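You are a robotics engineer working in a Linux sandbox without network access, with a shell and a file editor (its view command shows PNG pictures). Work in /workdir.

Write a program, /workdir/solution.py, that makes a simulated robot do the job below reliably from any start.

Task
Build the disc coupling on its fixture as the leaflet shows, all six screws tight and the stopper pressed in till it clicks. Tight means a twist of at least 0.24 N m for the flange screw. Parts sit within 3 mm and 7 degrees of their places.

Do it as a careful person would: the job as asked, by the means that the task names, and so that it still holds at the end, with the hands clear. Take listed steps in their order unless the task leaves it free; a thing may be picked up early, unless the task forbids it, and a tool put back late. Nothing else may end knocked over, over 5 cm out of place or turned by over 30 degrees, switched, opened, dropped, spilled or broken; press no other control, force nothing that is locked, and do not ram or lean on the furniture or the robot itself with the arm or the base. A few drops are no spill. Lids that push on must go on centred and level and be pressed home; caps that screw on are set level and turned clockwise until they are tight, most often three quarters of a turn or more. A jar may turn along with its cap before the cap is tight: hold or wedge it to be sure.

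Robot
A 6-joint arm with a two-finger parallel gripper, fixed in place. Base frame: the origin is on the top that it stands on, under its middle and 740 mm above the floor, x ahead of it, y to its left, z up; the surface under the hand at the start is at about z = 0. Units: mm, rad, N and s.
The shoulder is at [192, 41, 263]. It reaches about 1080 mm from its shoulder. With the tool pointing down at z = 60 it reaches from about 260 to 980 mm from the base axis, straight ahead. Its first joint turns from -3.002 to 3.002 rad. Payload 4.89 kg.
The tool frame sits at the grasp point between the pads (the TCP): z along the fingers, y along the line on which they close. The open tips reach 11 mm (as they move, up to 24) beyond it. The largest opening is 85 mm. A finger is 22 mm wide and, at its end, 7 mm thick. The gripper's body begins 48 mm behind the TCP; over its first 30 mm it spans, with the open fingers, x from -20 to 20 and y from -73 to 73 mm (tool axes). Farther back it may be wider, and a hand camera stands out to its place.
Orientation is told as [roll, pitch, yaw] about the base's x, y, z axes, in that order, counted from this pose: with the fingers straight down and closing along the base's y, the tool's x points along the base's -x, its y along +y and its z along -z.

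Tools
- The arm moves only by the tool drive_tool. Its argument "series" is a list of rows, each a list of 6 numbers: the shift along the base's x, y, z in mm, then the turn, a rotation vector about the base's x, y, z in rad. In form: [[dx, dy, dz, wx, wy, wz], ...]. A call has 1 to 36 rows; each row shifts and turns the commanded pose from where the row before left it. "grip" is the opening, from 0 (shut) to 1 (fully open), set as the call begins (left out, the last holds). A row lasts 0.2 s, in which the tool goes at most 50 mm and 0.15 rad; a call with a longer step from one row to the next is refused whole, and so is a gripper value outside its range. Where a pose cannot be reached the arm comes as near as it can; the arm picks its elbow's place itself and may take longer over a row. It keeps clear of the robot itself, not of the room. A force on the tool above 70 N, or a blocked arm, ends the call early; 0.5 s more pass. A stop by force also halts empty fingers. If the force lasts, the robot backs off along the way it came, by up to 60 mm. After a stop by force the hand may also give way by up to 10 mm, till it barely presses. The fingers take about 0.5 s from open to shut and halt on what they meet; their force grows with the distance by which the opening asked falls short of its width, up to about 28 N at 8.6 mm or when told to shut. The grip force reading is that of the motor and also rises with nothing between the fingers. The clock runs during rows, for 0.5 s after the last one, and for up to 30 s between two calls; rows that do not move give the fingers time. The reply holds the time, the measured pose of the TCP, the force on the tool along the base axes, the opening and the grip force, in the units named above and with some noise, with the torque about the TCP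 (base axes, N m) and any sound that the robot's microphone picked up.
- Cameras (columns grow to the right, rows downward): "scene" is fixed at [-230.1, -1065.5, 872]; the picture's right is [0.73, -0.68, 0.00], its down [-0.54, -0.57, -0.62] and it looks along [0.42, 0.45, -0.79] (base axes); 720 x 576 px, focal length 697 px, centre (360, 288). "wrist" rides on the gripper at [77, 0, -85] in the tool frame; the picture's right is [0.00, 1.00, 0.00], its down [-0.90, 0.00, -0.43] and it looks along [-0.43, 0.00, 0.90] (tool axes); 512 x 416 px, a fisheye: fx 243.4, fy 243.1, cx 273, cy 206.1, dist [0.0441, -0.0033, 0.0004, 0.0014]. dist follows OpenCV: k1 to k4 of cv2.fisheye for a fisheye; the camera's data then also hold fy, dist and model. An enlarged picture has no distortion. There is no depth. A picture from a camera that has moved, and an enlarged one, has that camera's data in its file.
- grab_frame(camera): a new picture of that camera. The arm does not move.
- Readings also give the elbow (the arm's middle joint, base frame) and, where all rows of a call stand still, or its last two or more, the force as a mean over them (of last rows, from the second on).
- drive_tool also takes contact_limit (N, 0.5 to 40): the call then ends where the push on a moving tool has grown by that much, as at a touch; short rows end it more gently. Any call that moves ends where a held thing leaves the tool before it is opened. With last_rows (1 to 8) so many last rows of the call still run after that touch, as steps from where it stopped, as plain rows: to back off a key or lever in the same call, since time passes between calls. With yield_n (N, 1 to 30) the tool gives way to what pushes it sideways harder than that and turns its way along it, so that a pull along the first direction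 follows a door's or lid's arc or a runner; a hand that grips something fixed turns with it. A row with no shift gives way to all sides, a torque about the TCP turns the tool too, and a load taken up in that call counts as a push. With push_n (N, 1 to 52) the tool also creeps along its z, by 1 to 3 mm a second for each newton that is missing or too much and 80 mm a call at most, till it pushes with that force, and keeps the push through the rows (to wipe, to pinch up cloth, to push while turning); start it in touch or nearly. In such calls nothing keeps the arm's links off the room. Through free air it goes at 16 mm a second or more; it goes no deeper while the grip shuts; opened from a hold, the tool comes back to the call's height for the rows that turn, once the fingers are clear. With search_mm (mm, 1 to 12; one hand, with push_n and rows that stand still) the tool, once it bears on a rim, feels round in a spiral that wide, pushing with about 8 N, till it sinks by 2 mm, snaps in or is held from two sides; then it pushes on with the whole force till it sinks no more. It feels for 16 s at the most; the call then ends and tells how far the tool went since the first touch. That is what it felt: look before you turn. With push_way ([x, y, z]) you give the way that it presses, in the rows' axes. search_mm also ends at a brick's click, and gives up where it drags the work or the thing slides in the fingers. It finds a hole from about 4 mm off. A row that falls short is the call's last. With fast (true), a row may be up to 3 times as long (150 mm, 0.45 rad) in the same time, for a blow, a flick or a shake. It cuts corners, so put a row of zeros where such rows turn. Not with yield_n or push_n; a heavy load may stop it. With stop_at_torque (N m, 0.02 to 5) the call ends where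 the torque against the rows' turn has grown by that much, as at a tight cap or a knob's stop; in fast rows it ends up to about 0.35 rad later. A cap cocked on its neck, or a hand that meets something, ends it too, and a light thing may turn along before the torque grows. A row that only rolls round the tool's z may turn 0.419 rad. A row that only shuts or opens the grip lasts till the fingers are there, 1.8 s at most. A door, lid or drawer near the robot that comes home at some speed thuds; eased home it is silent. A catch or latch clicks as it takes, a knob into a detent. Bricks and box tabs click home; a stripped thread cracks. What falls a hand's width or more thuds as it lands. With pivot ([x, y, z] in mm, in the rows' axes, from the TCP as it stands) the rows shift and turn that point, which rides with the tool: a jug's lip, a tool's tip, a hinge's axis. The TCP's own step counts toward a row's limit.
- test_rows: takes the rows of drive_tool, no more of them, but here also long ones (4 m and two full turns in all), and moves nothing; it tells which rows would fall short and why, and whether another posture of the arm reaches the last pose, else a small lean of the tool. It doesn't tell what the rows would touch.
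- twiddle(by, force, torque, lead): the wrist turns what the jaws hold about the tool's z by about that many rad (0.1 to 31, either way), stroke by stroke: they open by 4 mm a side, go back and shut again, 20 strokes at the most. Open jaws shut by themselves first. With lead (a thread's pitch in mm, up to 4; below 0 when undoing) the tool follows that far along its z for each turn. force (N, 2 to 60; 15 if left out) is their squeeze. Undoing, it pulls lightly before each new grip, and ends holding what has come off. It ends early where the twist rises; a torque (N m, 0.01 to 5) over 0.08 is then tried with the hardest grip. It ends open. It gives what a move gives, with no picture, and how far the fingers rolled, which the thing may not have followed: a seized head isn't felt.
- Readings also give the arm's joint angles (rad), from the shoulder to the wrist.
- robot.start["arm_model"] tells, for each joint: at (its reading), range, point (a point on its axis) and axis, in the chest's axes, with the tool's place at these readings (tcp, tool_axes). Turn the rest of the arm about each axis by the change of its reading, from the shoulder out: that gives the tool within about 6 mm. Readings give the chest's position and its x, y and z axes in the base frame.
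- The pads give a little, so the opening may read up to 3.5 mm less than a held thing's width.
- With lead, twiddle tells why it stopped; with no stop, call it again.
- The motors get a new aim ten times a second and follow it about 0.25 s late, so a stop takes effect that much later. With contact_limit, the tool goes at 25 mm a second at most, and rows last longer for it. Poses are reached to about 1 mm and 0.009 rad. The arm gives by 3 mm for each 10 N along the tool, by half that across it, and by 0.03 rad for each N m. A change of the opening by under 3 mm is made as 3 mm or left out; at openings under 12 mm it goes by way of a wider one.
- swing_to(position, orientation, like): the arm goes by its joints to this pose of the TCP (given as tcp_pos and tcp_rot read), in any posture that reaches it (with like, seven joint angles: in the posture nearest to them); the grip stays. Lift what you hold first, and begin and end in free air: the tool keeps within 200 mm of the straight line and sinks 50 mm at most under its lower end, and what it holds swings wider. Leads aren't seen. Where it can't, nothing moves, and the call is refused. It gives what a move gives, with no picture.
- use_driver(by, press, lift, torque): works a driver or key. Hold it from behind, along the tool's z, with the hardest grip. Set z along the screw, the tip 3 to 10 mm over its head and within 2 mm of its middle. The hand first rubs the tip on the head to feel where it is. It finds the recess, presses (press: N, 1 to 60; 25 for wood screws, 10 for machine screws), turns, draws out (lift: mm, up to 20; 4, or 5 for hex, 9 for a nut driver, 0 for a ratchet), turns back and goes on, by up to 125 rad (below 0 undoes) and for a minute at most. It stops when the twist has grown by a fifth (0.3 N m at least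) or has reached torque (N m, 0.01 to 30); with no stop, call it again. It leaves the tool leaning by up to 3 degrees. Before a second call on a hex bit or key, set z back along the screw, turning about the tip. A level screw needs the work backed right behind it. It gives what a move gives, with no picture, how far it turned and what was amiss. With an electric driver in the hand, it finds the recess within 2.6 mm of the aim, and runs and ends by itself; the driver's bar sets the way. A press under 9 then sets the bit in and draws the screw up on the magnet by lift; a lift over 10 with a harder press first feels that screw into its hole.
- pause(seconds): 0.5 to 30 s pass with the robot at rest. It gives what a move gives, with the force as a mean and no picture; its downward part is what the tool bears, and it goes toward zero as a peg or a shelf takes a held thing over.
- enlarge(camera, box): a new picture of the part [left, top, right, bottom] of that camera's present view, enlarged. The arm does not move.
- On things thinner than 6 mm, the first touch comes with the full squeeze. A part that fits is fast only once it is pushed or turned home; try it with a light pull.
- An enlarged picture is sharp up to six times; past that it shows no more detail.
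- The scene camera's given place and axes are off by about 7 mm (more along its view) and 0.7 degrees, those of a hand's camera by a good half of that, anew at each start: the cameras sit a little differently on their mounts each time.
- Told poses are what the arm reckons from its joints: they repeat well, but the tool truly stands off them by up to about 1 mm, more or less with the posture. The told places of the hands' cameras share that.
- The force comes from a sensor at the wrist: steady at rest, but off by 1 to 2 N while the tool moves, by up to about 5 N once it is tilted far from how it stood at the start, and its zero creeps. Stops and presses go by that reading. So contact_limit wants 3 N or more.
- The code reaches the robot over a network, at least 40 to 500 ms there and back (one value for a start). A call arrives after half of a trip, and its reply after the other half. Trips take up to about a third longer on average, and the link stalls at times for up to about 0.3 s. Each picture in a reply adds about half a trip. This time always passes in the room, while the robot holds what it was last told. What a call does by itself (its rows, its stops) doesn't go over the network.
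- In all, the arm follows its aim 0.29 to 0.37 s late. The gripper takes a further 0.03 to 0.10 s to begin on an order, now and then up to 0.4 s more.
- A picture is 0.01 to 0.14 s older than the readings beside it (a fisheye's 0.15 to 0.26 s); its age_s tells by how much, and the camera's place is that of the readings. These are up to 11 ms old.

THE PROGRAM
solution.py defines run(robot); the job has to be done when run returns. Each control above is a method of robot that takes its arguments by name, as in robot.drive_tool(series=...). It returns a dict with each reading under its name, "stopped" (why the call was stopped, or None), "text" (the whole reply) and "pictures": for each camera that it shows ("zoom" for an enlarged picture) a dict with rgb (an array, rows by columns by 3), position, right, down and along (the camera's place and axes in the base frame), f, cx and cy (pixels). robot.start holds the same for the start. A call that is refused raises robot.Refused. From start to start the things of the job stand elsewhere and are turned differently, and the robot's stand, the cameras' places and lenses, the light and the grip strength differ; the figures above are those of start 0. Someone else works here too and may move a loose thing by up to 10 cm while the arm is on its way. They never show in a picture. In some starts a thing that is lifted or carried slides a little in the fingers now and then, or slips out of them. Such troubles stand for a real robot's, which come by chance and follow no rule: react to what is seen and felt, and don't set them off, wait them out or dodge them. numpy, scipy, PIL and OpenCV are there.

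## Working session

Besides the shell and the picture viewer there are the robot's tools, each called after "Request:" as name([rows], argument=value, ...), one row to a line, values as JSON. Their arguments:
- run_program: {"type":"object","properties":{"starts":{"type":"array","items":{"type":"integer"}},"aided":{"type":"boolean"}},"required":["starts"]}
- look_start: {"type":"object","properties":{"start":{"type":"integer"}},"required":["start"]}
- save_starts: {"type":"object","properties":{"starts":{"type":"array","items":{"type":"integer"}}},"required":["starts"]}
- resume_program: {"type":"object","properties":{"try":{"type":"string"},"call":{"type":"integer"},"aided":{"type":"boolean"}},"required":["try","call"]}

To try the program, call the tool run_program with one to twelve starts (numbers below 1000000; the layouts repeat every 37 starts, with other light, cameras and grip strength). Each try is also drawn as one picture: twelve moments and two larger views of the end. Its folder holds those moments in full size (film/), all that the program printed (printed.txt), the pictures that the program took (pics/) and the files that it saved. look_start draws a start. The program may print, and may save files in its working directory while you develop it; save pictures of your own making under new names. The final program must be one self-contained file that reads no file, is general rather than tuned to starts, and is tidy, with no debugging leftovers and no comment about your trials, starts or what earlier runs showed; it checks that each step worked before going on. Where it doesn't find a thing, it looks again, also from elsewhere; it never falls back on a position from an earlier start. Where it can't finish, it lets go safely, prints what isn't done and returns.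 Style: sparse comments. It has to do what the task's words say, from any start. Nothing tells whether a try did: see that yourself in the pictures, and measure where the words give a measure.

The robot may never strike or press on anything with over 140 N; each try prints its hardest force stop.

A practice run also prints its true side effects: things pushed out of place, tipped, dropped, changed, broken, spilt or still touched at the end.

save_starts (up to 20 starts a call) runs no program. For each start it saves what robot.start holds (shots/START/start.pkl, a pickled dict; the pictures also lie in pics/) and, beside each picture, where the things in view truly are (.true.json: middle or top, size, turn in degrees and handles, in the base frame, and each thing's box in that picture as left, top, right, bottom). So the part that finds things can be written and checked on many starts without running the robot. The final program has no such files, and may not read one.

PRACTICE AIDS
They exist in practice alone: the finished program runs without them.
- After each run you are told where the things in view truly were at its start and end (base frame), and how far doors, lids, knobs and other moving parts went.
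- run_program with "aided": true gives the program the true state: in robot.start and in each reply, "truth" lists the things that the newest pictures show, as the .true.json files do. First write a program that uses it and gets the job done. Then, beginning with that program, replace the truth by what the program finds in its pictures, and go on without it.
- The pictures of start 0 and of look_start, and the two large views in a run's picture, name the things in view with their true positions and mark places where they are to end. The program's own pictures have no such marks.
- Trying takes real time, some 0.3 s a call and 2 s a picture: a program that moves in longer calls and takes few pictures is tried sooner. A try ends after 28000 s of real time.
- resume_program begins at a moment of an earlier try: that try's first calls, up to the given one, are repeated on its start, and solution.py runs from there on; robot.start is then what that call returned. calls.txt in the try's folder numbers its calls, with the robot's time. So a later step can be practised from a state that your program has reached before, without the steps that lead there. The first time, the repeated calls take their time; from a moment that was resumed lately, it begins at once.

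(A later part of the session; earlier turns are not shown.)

```bash
cd /workdir; ls; ls src dev; wc -l src/* ; cat src/a_geom.py src/b_shapes.py
```

```text
dev
pics
runs
shots
solution.py
src
start0
v
dev:
ba.json
ba.py
ba1.py
ba2.py
ba3.py
cal0.py
dbg.py
e1.py
e10.py
e2.py
e3.py
e4.py
e5.py
e6.py
e7.py
e8.py
e9.py
e_common.py
exp.sh
ld.py
lib.py
mont.py
t1.py
t10.py
t11.py
t12.py
t13.py
t14.py
t15.py
t2.py
t3.py
t4.py
t5.py
t6.py
t7.py
t8.py
t9.py
x0.py

src:
a_geom.py
b_shapes.py
c_vision.py
d_arm.py
e_survey.py
  225 src/a_geom.py
  255 src/b_shapes.py
  220 src/c_vision.py
  136 src/d_arm.py
  189 src/e_survey.py
 1025 total
from functools import cached_property, lru_cache

import cv2
import numpy as np
from scipy import ndimage
from scipy.spatial.transform import Rotation

UP = np.array([0.0, 0.0, 1.0])
TAU = 2 * np.pi
UNSEEN, MAT, GREY, DARK, WARM, BLUE, RED = range(7)


# ---------------------------------------------------------------- geometry

def unit(v):
    v = np.asarray(v, float)
    return v / np.maximum(np.linalg.norm(v, axis=-1, keepdims=True), 1e-12)


def norm(v):
    return float(np.linalg.norm(v))


def wrap(a, period=TAU):
    return (a + period / 2) % period - period / 2


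def heading(a):
    return np.array([np.cos(a), np.sin(a), 0.0])


def azimuth(v):
    return float(np.arctan2(v[1], v[0]))


def angle(a, b):
    return float(np.arccos(np.clip(unit(a) @ unit(b), -1, 1)))


def turn(w):
    return cv2.Rodrigues(np.asarray(w, float).reshape(3, 1))[0]


def turn_of(R):
    return Rotation.from_matrix(R).as_rotvec()


def swing(a, b):
    """The shortest rotation that takes direction a to direction b."""
    axis = np.cross(a, b)
    if norm(axis) < 1e-9:
        axis = np.cross(a, [0.6, 0.8, 0.0])
    return turn(unit(axis) * angle(a, b))


def frame(t, R=None):
    T = np.eye(4)
    T[:3, 3] = t
    if R is not None:
        T[:3, :3] = R
    return T


def flat(x, y, z=0.0, yaw=0.0):
    return frame([x, y, z], turn(UP * yaw))


def inv(T):
    return frame(-T[:3, :3].T @ T[:3, 3], T[:3, :3].T)


def carry(T, P):
    return np.asarray(P, float) @ T[:3, :3].T + T[:3, 3]


def shifted(T, d):
    return frame(T[:3, 3] + d, T[:3, :3])


def nudged(T, d):
    return frame(T[:3, 3] + d[:3], turn(d[3:]) @ T[:3, :3])


def gap(A, B):
    """The shift and turn from pose A to pose B."""
    return np.r_[B[:3, 3] - A[:3, 3], turn_of(B[:3, :3] @ A[:3, :3].T)]


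def yaw_of(T):
    return azimuth(T[:3, 0])


def tilt_of(T):
    return angle(T[:3, 2], UP)


# ---------------------------------------------------------------- shapes

def ring(r, z, n=16):
    return np.array([r * heading(k * TAU / n) + z * UP for k in range(n)])


def circle(r, c=(0.0, 0.0)):
    return lambda x, y: np.hypot(x - c[0], y - c[1]) - r


def rectangle(hx, hy, c=(0.0, 0.0)):
    def dist(x, y):
        a, b = np.abs(x - c[0]) - hx, np.abs(y - c[1]) - hy
        return np.hypot(np.maximum(a, 0), np.maximum(b, 0)) + np.minimum(np.maximum(a, b), 0)
    return dist


def pierced(outer, holes):
    return lambda x, y: np.maximum(outer(x, y), -np.min([h(x, y) for h in holes], axis=0))


class Shape:
    """Prisms for contact and hiding, and the edges that show in a picture."""

    def __init__(self, step=1.5):
        self.step = step
        self.prisms, self.walls = [], []
        self.edges = np.zeros((0, 11))

    def mark(self, points, colour):
        self.marks, self.colour = points, colour

    def prism(self, outline, z0, z1, half, c=(0.0, 0.0)):
        lo = np.array([c[0] - half[0], c[1] - half[1], z0])
        hi = np.array([c[0] + half[0], c[1] + half[1], z1])
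        self.prisms.append((outline, lo, hi))

    def rod(self, r, z0, z1, c=(0.0, 0.0), bore=0.0):
        outline = pierced(circle(r, c), [circle(bore, c)]) if bore else circle(r, c)
        self.prism(outline, z0, z1, (r, r), c)

    def edge(self, P, side, face, fillet=0.0, weight=1.0):
        """Points where two faces meet; a fillet below 0 marks a border of colour."""
        P = np.atleast_2d(P)
        columns = [P] + [np.broadcast_to(v, P.shape) for v in (side, face)]
        self.edges = np.vstack([self.edges, np.column_stack(columns + [[fillet] * len(P), [weight] * len(P)])])

    def line(self, a, b, side, face, fillet=0.0, weight=1.0):
        n = max(3, int(norm(np.subtract(a, b)) / self.step))
        self.edge(np.linspace(a, b, 2 * n + 1)[1::2], side, face, fillet, weight)

    def rim(self, r, z, c=(0.0, 0.0), face=1, fillet=0.0, weight=1.0, arc=(0.0, TAU)):
        """A round edge; r below 0 is the rim of a hole."""
        n = max(4, int((arc[1] - arc[0]) * max(abs(r) / self.step, 5)))
        a = np.linspace(*arc, 2 * n + 1)[1::2]
        out = np.column_stack([np.cos(a), np.sin(a), 0 * a])
        self.edge(out * abs(r) + [c[0], c[1], z], out * np.sign(r), face * UP, fillet, weight)

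    def wall(self, r, z0, z1, c=(0.0, 0.0)):
        self.walls.append((r, np.linspace(z0, z1, max(3, int((z1 - z0) / self.step))), c))

    def block(self, hx, hy, z0, z1, fillet=0.0, c=(0.0, 0.0)):
        self.prism(rectangle(hx, hy, c), z0, z1, (hx, hy), c)
        for k in range(4):
            out, along = heading(k * TAU / 4), heading((k + 1) * TAU / 4)
            mid = out * [hx, hy, 0] + [c[0], c[1], 0]
            half = along * [hx, hy, 0]
            short = half - along * (fillet + 0.5)
            self.line(mid - short + UP * z1, mid + short + UP * z1, out, UP, fillet)
            self.line(mid - short + UP * z0, mid + short + UP * z0, out, -UP, fillet, 1.0 if z0 else 0.3)
            self.line(mid + half + UP * (z0 + fillet), mid + half + UP * (z1 - fillet), out, along, fillet)

    def close(self):
        self.lo = np.min([p[1] for p in self.prisms], axis=0)
        self.hi = np.max([p[2] for p in self.prisms], axis=0)
        self.middle, self.radius = (self.lo + self.hi) / 2, norm(self.hi - self.lo) / 2
        return self

    def distance(self, P):
        best = np.full(P.shape[:-1], np.inf)
        for outline, lo, hi in self.prisms:
            a = outline(P[..., 0], P[..., 1])
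            b = np.maximum(lo[2] - P[..., 2], P[..., 2] - hi[2])
            d = np.hypot(np.maximum(a, 0), np.maximum(b, 0)) + np.minimum(np.maximum(a, b), 0)
            best = np.minimum(best, d)
        return best

    def hides(self, P, eye, grow):
        hidden = np.zeros(len(P), bool)
        ray = eye - P
        ray[np.abs(ray) < 1e-9] = 1e-9
        for outline, lo, hi in self.prisms:
            a, b = (lo - grow - P) / ray, (hi + grow - P) / ray
            t0 = np.maximum(np.minimum(a, b).max(1), 0)
            t1 = np.minimum(np.maximum(a, b).min(1), 1)
            k = np.flatnonzero((t1 > t0) & ~hidden)
            if len(k):
                t = t0[k, None] + (t1 - t0)[k, None] * np.linspace(0, 1, 14)
                Q = P[k, None] + t[..., None] * ray[k, None]
                hidden[k] = (outline(Q[..., 0], Q[..., 1]) < grow).any(1)
        return hidden

    def outline(self, eye, cull=True):
        """Edge points, their directions and their weights as seen from eye."""
        P, side, face = self.edges[:, :3], self.edges[:, 3:6], self.edges[:, 6:9]
        fillet, weight = self.edges[:, 9], self.edges[:, 10]
        to_eye = unit(eye - P)
        s, f = (side * to_eye).sum(1), (face * to_eye).sum(1)
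        crease = (s > 0) & (f > 0)
        bulge = np.where(crease[:, None], unit(side + face),
                         unit(side * np.abs(f)[:, None] + face * np.abs(s)[:, None]))
        inset = np.maximum(fillet, 0)[:, None] * (bulge - side - face)
        weight = np.where(fillet < 0, weight * (f > 0.15),
                          weight * np.where(crease, 0.35, 1.0) * (np.maximum(s, f) > 0.03))
        P, way, weight = [P], [np.cross(side, face)], [weight]
        for r, zs, c in self.walls:
            d = eye[:2] - c
            for sign in (-1, 1):
                a = azimuth(d) + sign * np.arccos(min(r / max(norm(d), 1e-6), 1))
                P.append(heading(a) * r + [c[0], c[1], 0] + zs[:, None] * UP)
                way.append(np.tile(UP, (len(zs), 1)))
                weight.append(np.full(len(zs), min(1.0, max(0.0, 3 * (norm(d) - 2 * r) / norm(eye)))))
        P, way, weight = np.vstack(P), np.vstack(way), np.concatenate(weight)
        seen = weight > 0
        seen[seen] = ~self.hides(P[seen] + 0.8 * unit(eye - P[seen]), eye, -0.3)
        P[:len(inset)] += inset
        if not cull:
            return P, way, weight * seen
        return P[seen], way[seen], weight[seen]


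# ---------------------------------------------------------------- the kit

BOLT_CIRCLE = 35.0
SHANK = 27.3
HEAD_TOP = 8.0
KEY_GRIP = 97.0


def bolt(k):
    """Place of hole k of six; the even ones are in line with the fixture's pin."""
    return BOLT_CIRCLE * heading(k * TAU / 6)


def hub_shape(flange, tapped):
    """Notches at the even places, holes at the odd ones."""
    s, holes = Shape(1.5), []
    s.mark(ring(23, flange), GREY if tapped else BLUE)
    for k in range(3):
        a = k * TAU / 3
        out, across, c = heading(a), heading(a + TAU / 4), bolt(2 * k + 1)[:2]
        s.rim(-6.55, flange, c, fillet=0.3)
        if tapped:
            s.rim(-4.5, flange - 3.8, c, fillet=0.3, weight=0.5)
        else:
            s.rim(-6.6, 0, c, face=-1, weight=0.3)
        for z, face, weight in ((flange, 1, 1.0), (0, -1, 0.3)):
            s.rim(46, z, (0, 0), face, 0.5, weight, (a + 0.3, a + TAU / 3 - 0.3))
            s.rim(-10.05, z, out[:2] * 37, face, 0.5, weight, (a + TAU / 4, a + 3 * TAU / 4))
            for side in (-across, across):
                s.line(out * 37.5 + side * 10.1 + UP * z, out * 41.5 + side * 10.2 + UP * z,
                       -side, face * UP, 0.5, weight)
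        holes += [circle(6.5, c), circle(10, out[:2] * 37), circle(10.3, out[:2] * 43)]
    s.prism(pierced(circle(46), holes), 0, flange, (46, 46))
    s.rod(18, flange, 32, bore=11)
    s.rim(18.05, 32, fillet=1.3)
    s.rim(-11, 32, fillet=1.3)
    s.wall(18.05, flange + 1, 30.5)
    return s.close()


def disc_shape():
    """Brass nuts at the even places, plain holes at the odd ones."""
    s, holes, half = Shape(1.5), [circle(20.9)], 41.4
    s.mark(np.vstack([ring(7.6, 12.2) + bolt(k) for k in (0, 2, 4)]), WARM)
    for k in range(6):
        a = k * TAU / 6
        out, across, c = heading(a + TAU / 12), heading(a + TAU / 3), bolt(k)[:2]
        for z, face in ((12, 1), (8.5, -1)):
            s.line(out * half - across * 17 + UP * z, out * half + across * 17 + UP * z, out, face * UP, 0.3)
            s.rim(11.75, z, heading(a)[:2] * 34.2, face, 0.3, arc=(a - 0.5, a + 0.5))
            if k % 2:
                s.rim(-6.55, z, c, face, 0.3)
        if k % 2:
            holes.append(circle(6.5, c))
        else:
            s.rim(8.95, 12.2, c, fillet=-1)
            s.rim(-6.4, 12.2, c, fillet=0.3)
            s.rod(9, 0, 12, c)
            s.wall(9, 1, 7.5, c)
    s.rim(-20.9, 12, fillet=0.3)
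    s.rim(-20.9, 8.5, face=-1, fillet=0.3)

    def hexagon(x, y):
        across_flats = np.maximum(np.abs(y), np.abs(x) * 0.866 + np.abs(y) * 0.5)
        return np.maximum(across_flats - half, np.hypot(x, y) - 46)
    s.prism(pierced(hexagon, holes), 8.5, 12, (46, 46))
    return s.close()


def bush_shape():
    s = Shape(0.8)
    s.mark(ring(7.8, 13), GREY)
    s.rod(9.5, 3, 13)
    s.rod(6.15, 0, 16, bore=4)
    s.wall(9.53, 3.5, 12.5)
    for face, shoulder, end in ((1, 13, 16), (-1, 3, 0)):
        s.rim(9.53, shoulder, face=face, fillet=0.4)
        s.rim(6.15, end, face=face, fillet=0.8, weight=0.7)
        s.rim(-4.0, end, face=face, fillet=0.5)
    return s.close()


def stopper_shape():
    s = Shape(0.8)
    s.mark(np.vstack([ring(3, 18), ring(10, 18)]), WARM)
    s.rod(13, 8, 18)
    s.rod(9.9, 0, 8)
    s.rim(13, 18, fillet=1.5)
    s.rim(13, 8, face=-1, fillet=0.4)
    s.rim(9.9, 0, face=-1, fillet=1.5)
    s.wall(13, 8.5, 16)
    s.wall(9.9, 2, 8)
    return s.close()


def screw_shape():
    """The origin is under the flange, z towards the head."""
    s = Shape(0.8)
    s.mark(np.vstack([ring(6.5, 4), ring(3.8, -8), ring(3.8, -22), ring(5.2, HEAD_TOP)]), DARK)
    s.rod(6.5, 1.5, HEAD_TOP)
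    s.rod(9, 0, 1.5)
    s.rod(3.8, 1.3 - SHANK, 0)
    s.rod(2.7, -SHANK, 0)
    s.rim(6.47, HEAD_TOP, fillet=0.5, weight=0.7)
    s.rim(-3.3, HEAD_TOP, weight=0.3)
    s.rim(9.0, 1.5, fillet=0.3, weight=0.7)
    s.rim(9.0, 0, face=-1, fillet=0.3)
    s.rim(2.7, -SHANK, face=-1, fillet=0.3, weight=2.0)
    s.wall(6.47, 2, HEAD_TOP - 1)
    s.wall(3.7, 2 - SHANK, -0.5)
    return s.close()


def fixture_shape():
    """The origin is under the mandrel, x towards the brass pin."""
    s = Shape(2.0)
    s.mark(ring(6.5, 34.2) + [38, 0, 0], WARM)
    s.block(51.9, 65.8, 0, 9, 1.0)
    s.rod(25, 9, 20)
    s.rim(24.95, 20, fillet=0.3)
    s.wall(24.95, 10, 19)
    for r, top, c in ((10.0, 47, (0.0, 0.0)), (9.3, 34, (38.0, 0.0))):
        s.rod(r, 9, top - 4, c)
        s.rod(r - 3, 9, top, c)
        s.wall(r, 21, top - 6, c)
        s.rim(r, top, c, fillet=8.0, weight=0.3)
    for c in ((41, 55), (41, -55), (-41, 55), (-41, -55)):
        s.rod(6, 9, 14, c)
        s.rim(5.3, 14, c, fillet=-1, weight=0.3)
    return s.close()


RACK_HOLES = [np.array([x, y, 23.3]) for x in (-24.0, 24.0) for y in (-48.0, 0.0, 48.0)]
HOLDER_HOLE = np.array([0.0, 0.0, 41.5])


def rack_shape():
    s = Shape(2.0)
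    s.mark(ring(35, RACK_HOLES[0][2]), WARM)
    s.block(44, 68, 0, RACK_HOLES[0][2], 0.3)
    for hole in RACK_HOLES:
        s.rim(-4.15, hole[2], hole[:2], fillet=0.3)
    return s.close()


def holder_shape():
    s = Shape(2.0)
    s.mark(ring(24, HOLDER_HOLE[2]), GREY)
    s.block(30, 30, 0, HOLDER_HOLE[2], 0.3)
    s.rim(-4.25, HOLDER_HOLE[2], fillet=0.3)
    return s.close()


def key_shape():
    """The origin is at the tip, x along the handle."""
    s = Shape(1.5)
    s.mark(ring(1, KEY_GRIP + 11) * [30, 4, 1], RED)
    s.block(36, 8, KEY_GRIP - 11, KEY_GRIP + 11, 5.0)
    s.rod(3.3, 0, KEY_GRIP - 11)
    s.rod(5.5, KEY_GRIP - 23, KEY_GRIP - 11)
    s.wall(3.25, 1, KEY_GRIP - 24)
    s.rim(4.9, KEY_GRIP - 23, face=-1)
    return s.close()


def leaflet_shape():
    """The origin is in the middle of the lower edge, y runs up the board."""
    s = Shape(6.0)
    s.prism(rectangle(210, 148.5, (0, 148.5)), -90, 0, (210, 148.5), (0, 148.5))
    for a, b in (((-210, 0), (210, 0)), ((-210, 0), (-210, 297)), ((210, 0), (210, 297))):
        s.line([*a, 0], [*b, 0], np.cross(unit([*np.subtract(b, a), 0]), UP), UP, -1)
    return s.close()


SHAPES = {'thick hub': hub_shape(14, True), 'thin hub': hub_shape(8, False), 'disc': disc_shape(),
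          'bush': bush_shape(), 'stopper': stopper_shape(), 'screw': screw_shape(),
          'fixture': fixture_shape(), 'rack': rack_shape(), 'holder': holder_shape(), 'key': key_shape(),
          'leaflet': leaflet_shape()}


class Thing:
    def __init__(self, kind, T, shape=None):
        self.kind, self.T, self.shape = kind, T, shape or SHAPES[kind]

    @property
    def middle(self):
        return carry(self.T, self.shape.middle)

    @property
    def corners(self):
        return carry(self.T, np.stack(np.meshgrid(*zip(self.shape.lo, self.shape.hi)), -1).reshape(-1, 3))

    def distance(self, P):
        return self.shape.distance(carry(inv(self.T), P))


# ---------------------------------------------------------------- the hand

MOUNT = frame([76.9, -0.1, -84.8], turn([-0.34895, -0.34957, 1.54337]))
PAD_END = 3.5


def tip_reach(width):
    """How far the finger tips stand beyond the TCP."""
    return PAD_END + np.interp(width, [0, 10, 21, 32, 42, 53, 64, 75, 85.1],
                               [20.4, 20.75, 20.6, 19.85, 18.7, 16.85, 14.4, 11.2, 7.5])


def finger_boxes(width):
    """Boxes in the tool's frame, each with the room that it is to keep round it."""
    tip, half = tip_reach(width), width / 2
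    boxes = [([-11, half, tip - 14], [11, half + 6.6, tip], 0.8),
             ([-11, half, tip - 37.5], [11, half + 6.6, tip - 14], 1.5),
             ([-8, half + 6, tip - 45], [8, half + 13.5, tip - 9], 1.5),
             ([-19.5, half, tip - 62], [19.5, half + 20, tip - 36], 3.0),
             ([-19.5, max(half - 22, 0), -85], [19.5, 45 + 0.66 * half, tip - 55], 5.0)]
    mirrored = [([lo[0], -hi[1], lo[2]], [hi[0], -lo[1], hi[2]], room) for lo, hi, room in boxes]
    return boxes + mirrored + [([-20, -45, -95], [20, 45, -48], 5.0)]


@lru_cache(64)
def hand_shape(width):
    s = Shape()
    for lo, hi, _ in finger_boxes(width):
        half, c = np.subtract(hi, lo)[:2] / 2, np.add(hi, lo)[:2] / 2
        s.prism(rectangle(*half, c), lo[2], hi[2], half, c)
    return s.close()


@lru_cache(64)
def hand_cloud(width):
    """Points on the hand and its cameras, and the room that each is to keep."""
    points, rooms = [np.arange(-205, -85, 20.0)[:, None] * UP], [np.full(6, 52.0)]
    cameras = [([36, -16, -125], [100, 16, -78], 7.0), ([-62, -16, -128], [-36, 16, -74], 7.0)]
    for lo, hi, room in finger_boxes(width) + cameras:
        lines = [np.linspace(a, b, 2 + int((b - a) / (2.2 + 2.2 * room))) for a, b in zip(lo, hi)]
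        P = np.stack(np.meshgrid(*lines), -1).reshape(-1, 3)
        points.append(P[(np.isclose(P, lo) | np.isclose(P, hi)).any(1)])
        rooms.append(np.full(len(points[-1]), room))
    return np.vstack(points), np.concatenate(rooms)


def pad_shape(width):
    """The borders of the pads' pale sides."""
    s, end, out = Shape(1.0), tip_reach(width) - PAD_END, np.array([1.0, 0.0, 0.0])
    for side in (-1, 1):
        inner, outer = side * (width / 2 + 1.6), side * (width / 2 + 6.6)
        for y in (inner, outer):
            s.line([11, y, end - 31], [11, y, end - 2], [0, 1, 0], out, -1)
        for z, weight in ((end - 34.1, 3.0), (end, 0.5)):
            s.line([11, inner + side, z], [11, outer - side, z], UP, out, -1, weight)
    s.prism(rectangle(1, 1), end - 34, end, (1, width / 2 + 7))
    return s.close()
```

```bash
cd /workdir; cat src/c_vision.py src/d_arm.py
```

```text
# ---------------------------------------------------------------- pictures and model fitting

class View:
    """An enlarged wrist picture; mount is where the camera truly sits on the tool."""

    def __init__(self, picture, mount, width):
        self.rgb = np.ascontiguousarray(picture['rgb'][..., :3], np.uint8)
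        self.size = np.array(self.rgb.shape[1::-1])
        self.f = float(picture['f'])
        self.centre = np.array([picture['cx'], picture['cy']], float)
        u, _, v = np.linalg.svd(np.column_stack([picture[k] for k in ('right', 'down', 'along')]))
        self.tool = frame(picture['position'], u @ v) @ inv(MOUNT)
        self.C, self.width = self.tool @ mount, width
        self.hand = Thing('hand', self.tool, hand_shape(width))
        self._maps = {}

    @property
    def eye(self):
        return self.C[:3, 3]

    def project(self, P):
        q = (np.asarray(P, float) - self.eye) @ self.C[:3, :3]
        return q[..., :2] / np.maximum(q[..., 2:], 1e-3) * self.f + self.centre

    def inside(self, uv, margin=0):
        return ((uv >= margin) & (uv <= self.size - 1 - margin)).all(-1)

    def scale(self, point):
        """Pixels to the millimetre at a point."""
        return self.f / max((point - self.eye) @ self.C[:3, 2], 1.0)

    def hidden(self, P, blockers):
        hidden = np.zeros(len(P), bool)
        lifted = P + 0.8 * unit(self.eye - P)
        for thing in [*blockers, self.hand]:
            local = inv(thing.T)
            hidden |= thing.shape.hides(carry(local, lifted), carry(local, self.eye), 0.4 * (thing is self.hand))
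        return hidden

    @cached_property
    def labels(self):
        """The colour class of each pixel, judged against the green mat."""
        L = np.log(cv2.GaussianBlur(self.rgb.astype(np.float32), (0, 0), 1.5) + 6)
        green, warm, value = L[..., 1] - (L[..., 0] + L[..., 2]) / 2, L[..., 0] - L[..., 2], L.mean(2)
        mat = (green > 0.11) & (green < 0.25) & (np.abs(warm) < 0.3)
        green0, warm0, value0 = (np.median(x[mat]) for x in (green, warm, value)) if mat.mean() > 0.03 \
            else (0.15, 0.0, np.median(value))
        return np.select([green < -0.4, warm > warm0 + 0.5, warm < warm0 - 0.5, value < value0 - 0.9,
                          (np.abs(green - green0) < 0.42 * green0) & (np.abs(warm - warm0) < 0.2)],
                         [RED, WARM, BLUE, DARK, MAT], GREY).astype(np.uint8)

    @cached_property
    def open_labels(self):
        """The labels without the part of the picture that the open fingers reach into."""
        v, u = np.mgrid[:self.size[1], :self.size[0]]
        a, b, c = MOUNT[:3, :3].T @ [1.0, 0.0, 0.66]
        return self.labels * (a * (u - self.centre[0]) + b * (v - self.centre[1]) + c * self.f > 0)

    def labels_at(self, P, blockers=()):
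        uv = self.project(P)
        seen = self.inside(uv) & ~self.hidden(P, blockers)
        u, v = np.round(uv * seen[:, None]).astype(int).T
        return self.labels[v, u] * seen

    @cached_property
    def tone(self):
        """The picture with its darks stretched, so that edges count alike in light and shade."""
        return np.sqrt(cv2.GaussianBlur(self.rgb.astype(np.float32), (0, 0), 0.9) + 6) * 20

    def slopes(self):
        dx, dy = (cv2.Sobel(self.tone, cv2.CV_32F, *d, scale=0.125) for d in ((1, 0), (0, 1)))
        return [(a * b).sum(2) for a, b in ((dx, dx), (dx, dy), (dy, dy))]

    @cached_property
    def grain(self):
        xx, _, yy = self.slopes()
        return max(2.0, 3.2 * float(np.sqrt(np.median(xx + yy))))

    def oriented(self, blur):
        """For eight directions, how near each pixel is to an edge that runs across it."""
        if blur not in self._maps:
            (xx, xy, yy), maps = self.slopes(), []
            for a in np.arange(8) * np.pi / 8:
                across = xx * float(np.cos(a) ** 2) + xy * float(np.sin(2 * a)) + yy * float(np.sin(a) ** 2)
                edge = cv2.blur(np.maximum(3 * across - 2 * (xx + yy), 0) / (xx + yy + self.grain ** 2), (3, 3))
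                edge = cv2.dilate(edge, np.ones((2 * blur + 1,) * 2, np.uint8))
                maps.append((cv2.GaussianBlur(edge, (0, 0), 0.5 + 0.6 * blur) * 255).astype(np.uint8))
            self._maps[blur] = np.pad(np.stack(maps), ((0, 0), (1, 1), (1, 1)))
        return self._maps[blur]

    def edge_offsets(self, uv, normal, sigma):
        """For each point, the offset to the likeliest edge along its normal, and that edge's strength."""
        reach = int(3 * sigma) + 3
        s = np.arange(-reach, reach + 1)
        along = normal[:, ::-1] * [-1, 1]
        Q = uv[:, None, None] + s[:, None, None] * normal[:, None, None] + \
            np.array([[-2.0], [0.0], [2.0]]) * along[:, None, None]
        profile = sample(self.tone, Q).mean(2)
        g = np.linalg.norm(profile[:, 2:] - profile[:, :-2], axis=2) / 2
        a, b, c = g[:, :-2], g[:, 1:-1], g[:, 2:]
        peak = (b > a) & (b >= c)
        offset = s[2:-2] + np.where(peak, 0.5 * (a - c) / np.minimum(a - 2 * b + c, -1e-6), 0)
        strength = peak * b ** 2 / (b ** 2 + (0.7 * self.grain) ** 2)
        liking = strength * np.sqrt(b / (b.max(1, keepdims=True) + 1e-6)) * np.exp(-0.5 * (offset / sigma) ** 2)
        best = np.arange(len(uv)), liking.argmax(1)
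        return offset[best], strength[best]


def fisheye(q, dist):
    r = np.maximum(np.linalg.norm(q[..., :2], axis=-1, keepdims=True), 1e-9)
    t = np.arctan2(r, q[..., 2:])
    return q[..., :2] / r * t * (1 + sum(k * t ** (2 * i + 2) for i, k in enumerate(dist)))


def sample(image, uv):
    flat_uv = np.asarray(uv, np.float32).reshape(-1, 2)
    rows = -(-len(flat_uv) // 1024) or 1
    grid = np.resize(flat_uv if len(flat_uv) else np.zeros((1, 2), np.float32), (rows, 1024, 2))
    out = cv2.remap(image, grid, None, cv2.INTER_LINEAR, borderMode=cv2.BORDER_REPLICATE)
    return out.reshape(rows * 1024, -1)[:len(flat_uv)].reshape(np.shape(uv)[:-1] + image.shape[2:])


def traced(view, shapes, T, blockers=()):
    """The visible edge points of things placed in frame T: world points, pixels, normals, weights."""
    found = []
    for thing in shapes:
        pose = T @ thing.T
        P, way, weight = thing.shape.outline(carry(inv(pose), view.eye))
        P, way = carry(pose, P), way @ pose[:3, :3].T
        uv = view.project(P)
        keep = view.inside(uv, 4)
        others = [Thing(o.kind, T @ o.T, o.shape) for o in shapes if o is not thing]
        keep[keep] = ~view.hidden(P[keep], others + list(blockers))
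        along = unit(view.project(P[keep] + 0.1 * way[keep]) - uv[keep])
        found.append((P[keep], uv[keep], along[:, ::-1] * [-1, 1], weight[keep]))
    return [np.concatenate(part) for part in zip(*found)]


def model(kind):
    return [Thing(kind, np.eye(4))]


def search(view, shapes, poses, reach, blockers=(), blur=2, keep=1, ways=np.eye(3)[:2]):
    """Slides each pose along two ways within reach (mm); gives the best as (score, pose)."""
    maps, found = view.oriented(blur), [(0.0, poses[0])]
    for T in poses:
        P, uv, normal, weight = traced(view, shapes, T, blockers)
        if len(P) < 12:
            continue
        middle = P.mean(0)
        every = max(1, len(P) // 160)
        P, uv, normal, weight = P[::every], uv[::every], normal[::every], weight[::every]
        step = 1.2 * blur / view.scale(middle)
        g = np.arange(-np.ceil(reach / step), np.ceil(reach / step) + 1) * step
        d = np.stack(np.meshgrid(g, g), -1).reshape(-1, 2)
        d = d[np.linalg.norm(d, axis=1) <= reach + step]
        slope = np.stack([view.project(P + e) - uv for e in ways])
        at = np.clip(uv + 1.5 + (d @ slope.reshape(2, -1)).reshape(len(d), -1, 2), 0, view.size + 1).astype(int)
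        bins = np.round(np.arctan2(normal[:, 1], normal[:, 0]) * 8 / np.pi).astype(int) % 8
        score = maps[bins, at[..., 1], at[..., 0]] @ weight / (weight.sum() + 3) / 255
        k = score.argmax()
        found.append((float(score[k]), shifted(T, d[k] @ ways)))
    return sorted(found, key=lambda f: -f[0])[:keep]


def measured(view, shapes, T, blockers, sigma):
    """Edge points, their pixels' slopes to a shift, and the offsets, strengths and weights of the edges found."""
    P, uv, normal, weight = traced(view, shapes, T, blockers)
    G = np.column_stack([((view.project(P + 0.01 * e) - uv) * normal).sum(1) / 0.01 for e in np.eye(3)])
    return (P, G, *view.edge_offsets(uv, normal, sigma), weight)


def solved(rows, prior, away, sigma):
    """One robust least-squares step, and the share of the outline that then lies on edges."""
    J, offset, strength, weight = (np.concatenate(part) for part in zip(*rows))
    d = np.zeros(len(away))
    for _ in range(4):
        w = weight * strength / (1 + ((offset - J @ d) / (0.6 * sigma)) ** 2) ** 2
        d = np.linalg.solve(J.T @ (J * w[:, None]) + prior, J.T @ (w * offset) - prior @ away)
    return d, float(weight @ (strength * (np.abs(offset - J @ d) < 2.0)) / (weight.sum() + 3))


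def refine(views, shapes, T, loose, blockers=(), axes=np.eye(3), anchor=None, sigmas=(5, 4, 3, 2, 2, 1.5, 1.5)):
    """Fits the pose to the pictures' edges; loose is how far it may shift along and turn about the axes."""
    anchor = T if anchor is None else anchor
    stiffness = np.kron(np.eye(2), axes.T) / np.maximum(loose, 1e-5)[:, None]
    score = 0.0
    for sigma in sigmas:
        rows = [(np.hstack([G, np.cross(P - T[:3, 3], G)]), *rest)
                for P, G, *rest in (measured(view, shapes, T, blockers, sigma) for view in views)]
        if sum(len(row[1]) for row in rows) < 12:
            return T, 0.0
        d, score = solved(rows, 6.0 * stiffness.T @ stiffness, gap(anchor, T), sigma)
        T = nudged(T, d)
    return T, score


def calibrated(mount, pad_views, sights, sigmas):
    """The camera's mount that best explains the finger pads and the (thing, views) pairs on the table."""
    loose = np.r_[[4.0] * 3, [0.008] * 3, [100.0, 100.0, 1.0] * len(sights)]
    for sigma in sigmas:
        pairs = [(view, -1, Thing('pads', view.tool, pad_shape(view.width))) for view in pad_views]
        pairs += [(view, k, thing) for k, (thing, views) in enumerate(sights) for view in views]
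        rows = []
        for view, k, thing in pairs:
            view.C = view.tool @ mount
            P, G, offset, strength, weight = measured(view, [thing], np.eye(4), (), sigma)
            J, R = np.zeros((len(P), len(loose))), view.tool[:3, :3]
            J[:, :6] = -np.hstack([G @ R, np.cross(P - view.eye, G) @ R])
            if k >= 0:
                J[:, 6 + 3 * k:9 + 3 * k] = np.column_stack([G[:, :2], np.cross(P - thing.T[:3, 3], G)[:, 2]])
            rows.append((J, offset, strength, weight))
        away = np.r_[gap(MOUNT, mount), np.zeros(len(loose) - 6)]
        d, score = solved(rows, np.diag(6.0 / loose ** 2), away, sigma)
        mount = nudged(mount, d[:6])
        for (thing, _), (x, y, yaw) in zip(sights, d[6:].reshape(-1, 3)):
            thing.T = nudged(thing.T, np.array([x, y, 0, 0, 0, yaw]))
    return mount, score


# ---------------------------------------------------------------- the arm

DOWN = np.diag([-1.0, 1.0, -1.0])
FIRST_AXIS = np.array([60.0, 0.0, 263.0])
UPPER_ARM, FOREARM, WRIST_OFFSET, WRIST_LINK, TOOL_LENGTH = 425.0, 392.0, 134.0, 100.0, 242.1
JOINT_LOW = np.array([-2.9, -1.5, 0.16, -1.05, 0.3, -2.98])
JOINT_HIGH = np.array([2.9, 1.85, 2.55, 4.6, 2.84, 2.98])


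def solve_arm(T):
    """Joint angles (elbow up) and the centres of elbow and wrist joints, or None out of reach."""
    x, z = T[:3, 0], T[:3, 2]
    wrist = T[:3, 3] - TOOL_LENGTH * z
    w = wrist - FIRST_AXIS
    if np.hypot(w[0], w[1]) < 2 * WRIST_OFFSET:
        return None
    q1 = azimuth(w) - np.arcsin(WRIST_OFFSET / np.hypot(w[0], w[1]))
    out, side = heading(q1), heading(q1 + TAU / 4)
    link = unit(np.cross(z, side))
    far, high = (w - WRIST_LINK * link) @ out, (w - WRIST_LINK * link)[2]
    bend = (far ** 2 + high ** 2 - UPPER_ARM ** 2 - FOREARM ** 2) / (2 * UPPER_ARM * FOREARM)
    if abs(bend) > 1:
        return None
    q3 = np.arccos(bend)
    q2 = np.arctan2(far, high) - np.arctan2(FOREARM * np.sin(q3), UPPER_ARM + FOREARM * bend)
    q4 = q2 + q3 + np.arctan2(link[2], link @ out)
    q5 = np.arccos(np.clip(z @ side, -1, 1))
    q6 = np.arctan2(np.cross(-link, x) @ z, -link @ x)
    elbow = FIRST_AXIS + UPPER_ARM * (np.sin(q2) * out + np.cos(q2) * UP)
    second = wrist - WRIST_LINK * link
    return np.array([q1, q2, q3, q4, q5, q6]), np.array([elbow, second - WRIST_OFFSET * side, second, wrist])


def allowed(q):
    """Within the joints' ranges, and with the elbow clear of the mast that stands behind the arm."""
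    mast = np.interp(q[1], [0.48, 0.72, 0.85, 0.9, 0.95], [-1.87, -2.0, -2.12, -2.22, -2.9])
    return bool(((q > JOINT_LOW) & (q < JOINT_HIGH)).all() and q[0] > mast)


def reachable(T):
    found = solve_arm(T)
    return found is not None and allowed(found[0])


def rolled(T, a):
    return T @ frame([0, 0, 0], turn(UP * a))


def steps_between(A, B, step, twist):
    """Poses from A to B on a straight line, the last joint turning the way that its range allows."""
    d = B[:3, 3] - A[:3, 3]
    lean = turn_of(swing(A[:3, 2], B[:3, 2])) if angle(A[:3, 2], B[:3, 2]) > 1e-5 else np.zeros(3)
    roll = yaw_of(inv(frame(B[:3, 3], turn(lean) @ A[:3, :3])) @ B)

    def at(t, roll):
        return rolled(frame(A[:3, 3] + t * d, turn(t * lean) @ A[:3, :3]), t * roll)
    joints = [solve_arm(at(t, roll)) for t in np.linspace(0, 1, 2 + int(abs(roll) * 2 + norm(d) / 150))]
    last = np.array([j[0][5] for j in joints if j is not None])
    if len(last) > 1:
        roll += TAU * round((last[-1] - np.unwrap(last)[-1]) / TAU)
    n = int(max(1, np.ceil(norm(d) / step), np.ceil(np.hypot(norm(lean), roll) / twist)))
    return [at(t, roll) for t in np.linspace(0, 1, n + 1)[1:]]


class Arm:
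    """Rows move the commanded pose, so that pose (aim) is reckoned beside the measured one (T)."""

    def __init__(self, robot):
        self.robot = robot
        self.mount = MOUNT
        self.lens = robot.start['pictures']['wrist']
        self.read(robot.start)
        self.aim, self.agreed = self.T, 1

    def read(self, reply):
        self.reply = reply
        self.T = frame(reply['tcp_pos'], Rotation.from_euler('xyz', reply['tcp_rot']).as_matrix() @ DOWN)
        self.width = reply['width']
        self.force = np.array(reply.get('mean force', reply['contact_force']), float)
        self.torque = np.array(reply['torque'], float)
        return reply

    def call(self, name, **options):
        """A control that moves the arm in its own way."""
        self.read(getattr(self.robot, name)(**options))
        self.aim, self.agreed = self.T, 0
        return self.reply

    def run(self, poses, free=False, **options):
        """One row to each pose. Gives True when all rows ran."""
        for k in range(0, len(poses), 36):
            rows, aim = [], self.aim
            for T in poses[k:k + 36]:
                row = gap(aim, T)
                row = np.r_[row[:3].round(1), row[3:].round(3)]
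                rows.append([float(v) for v in row])
                aim = nudged(aim, row)
            reply = self.read(self.robot.drive_tool(series=rows, **options))
            options.pop('grip', None)
            self.aim, off = aim, gap(aim, self.T)
            short = reply['stopped'] or 'out of reach' in reply['text']
            if short or 'push_n' in options or 'yield_n' in options:
                self.aim, self.agreed = self.T, 0
            elif free:
                self.agreed = 1 if norm(off[:3]) > 1.6 or norm(off[3:]) > 0.015 else self.agreed + 1
                self.aim = nudged(aim, off / min(self.agreed, 5))
            if short:
                return False
        return True

    def follow(self, poses, step=45.0, twist=0.14, rest=0, **options):
        path = [self.aim]
        for T in poses:
            path += steps_between(path[-1], T, step, twist)
        return self.run(path[1:] + path[-1:] * rest, **options)

    def grip(self, width, rest=3):
        self.run([self.aim] * rest, grip=float(np.clip(width / 85.1, 0, 1)))

    def zoom(self, points, margin=4.0):
        """An enlarged wrist picture that holds these points, or None if they are out of view."""
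        q = carry(inv(self.T @ self.mount), points)
        lens = self.lens
        uv = fisheye(q, lens['dist']) * [lens['f'], lens['fy']] + [lens['cx'], lens['cy']]
        size = np.array(lens['rgb'].shape[1::-1])
        pad = margin * lens['f'] / np.linalg.norm(q, axis=1).min()
        middle, half = (uv.max(0) + uv.min(0)) / 2, max(np.ptp(uv, axis=0).max() / 2 + pad, 43)
        if not ((middle > 15) & (middle < size - 15)).all():
            return None
        return self.enlarge([*np.maximum(middle - half, 0), *np.minimum(middle + half, size)])

    def enlarge(self, box):
        reply = self.robot.enlarge(camera='wrist', box=[int(round(v)) for v in box])
        return View(reply['pictures']['zoom'], self.mount, self.width)
```

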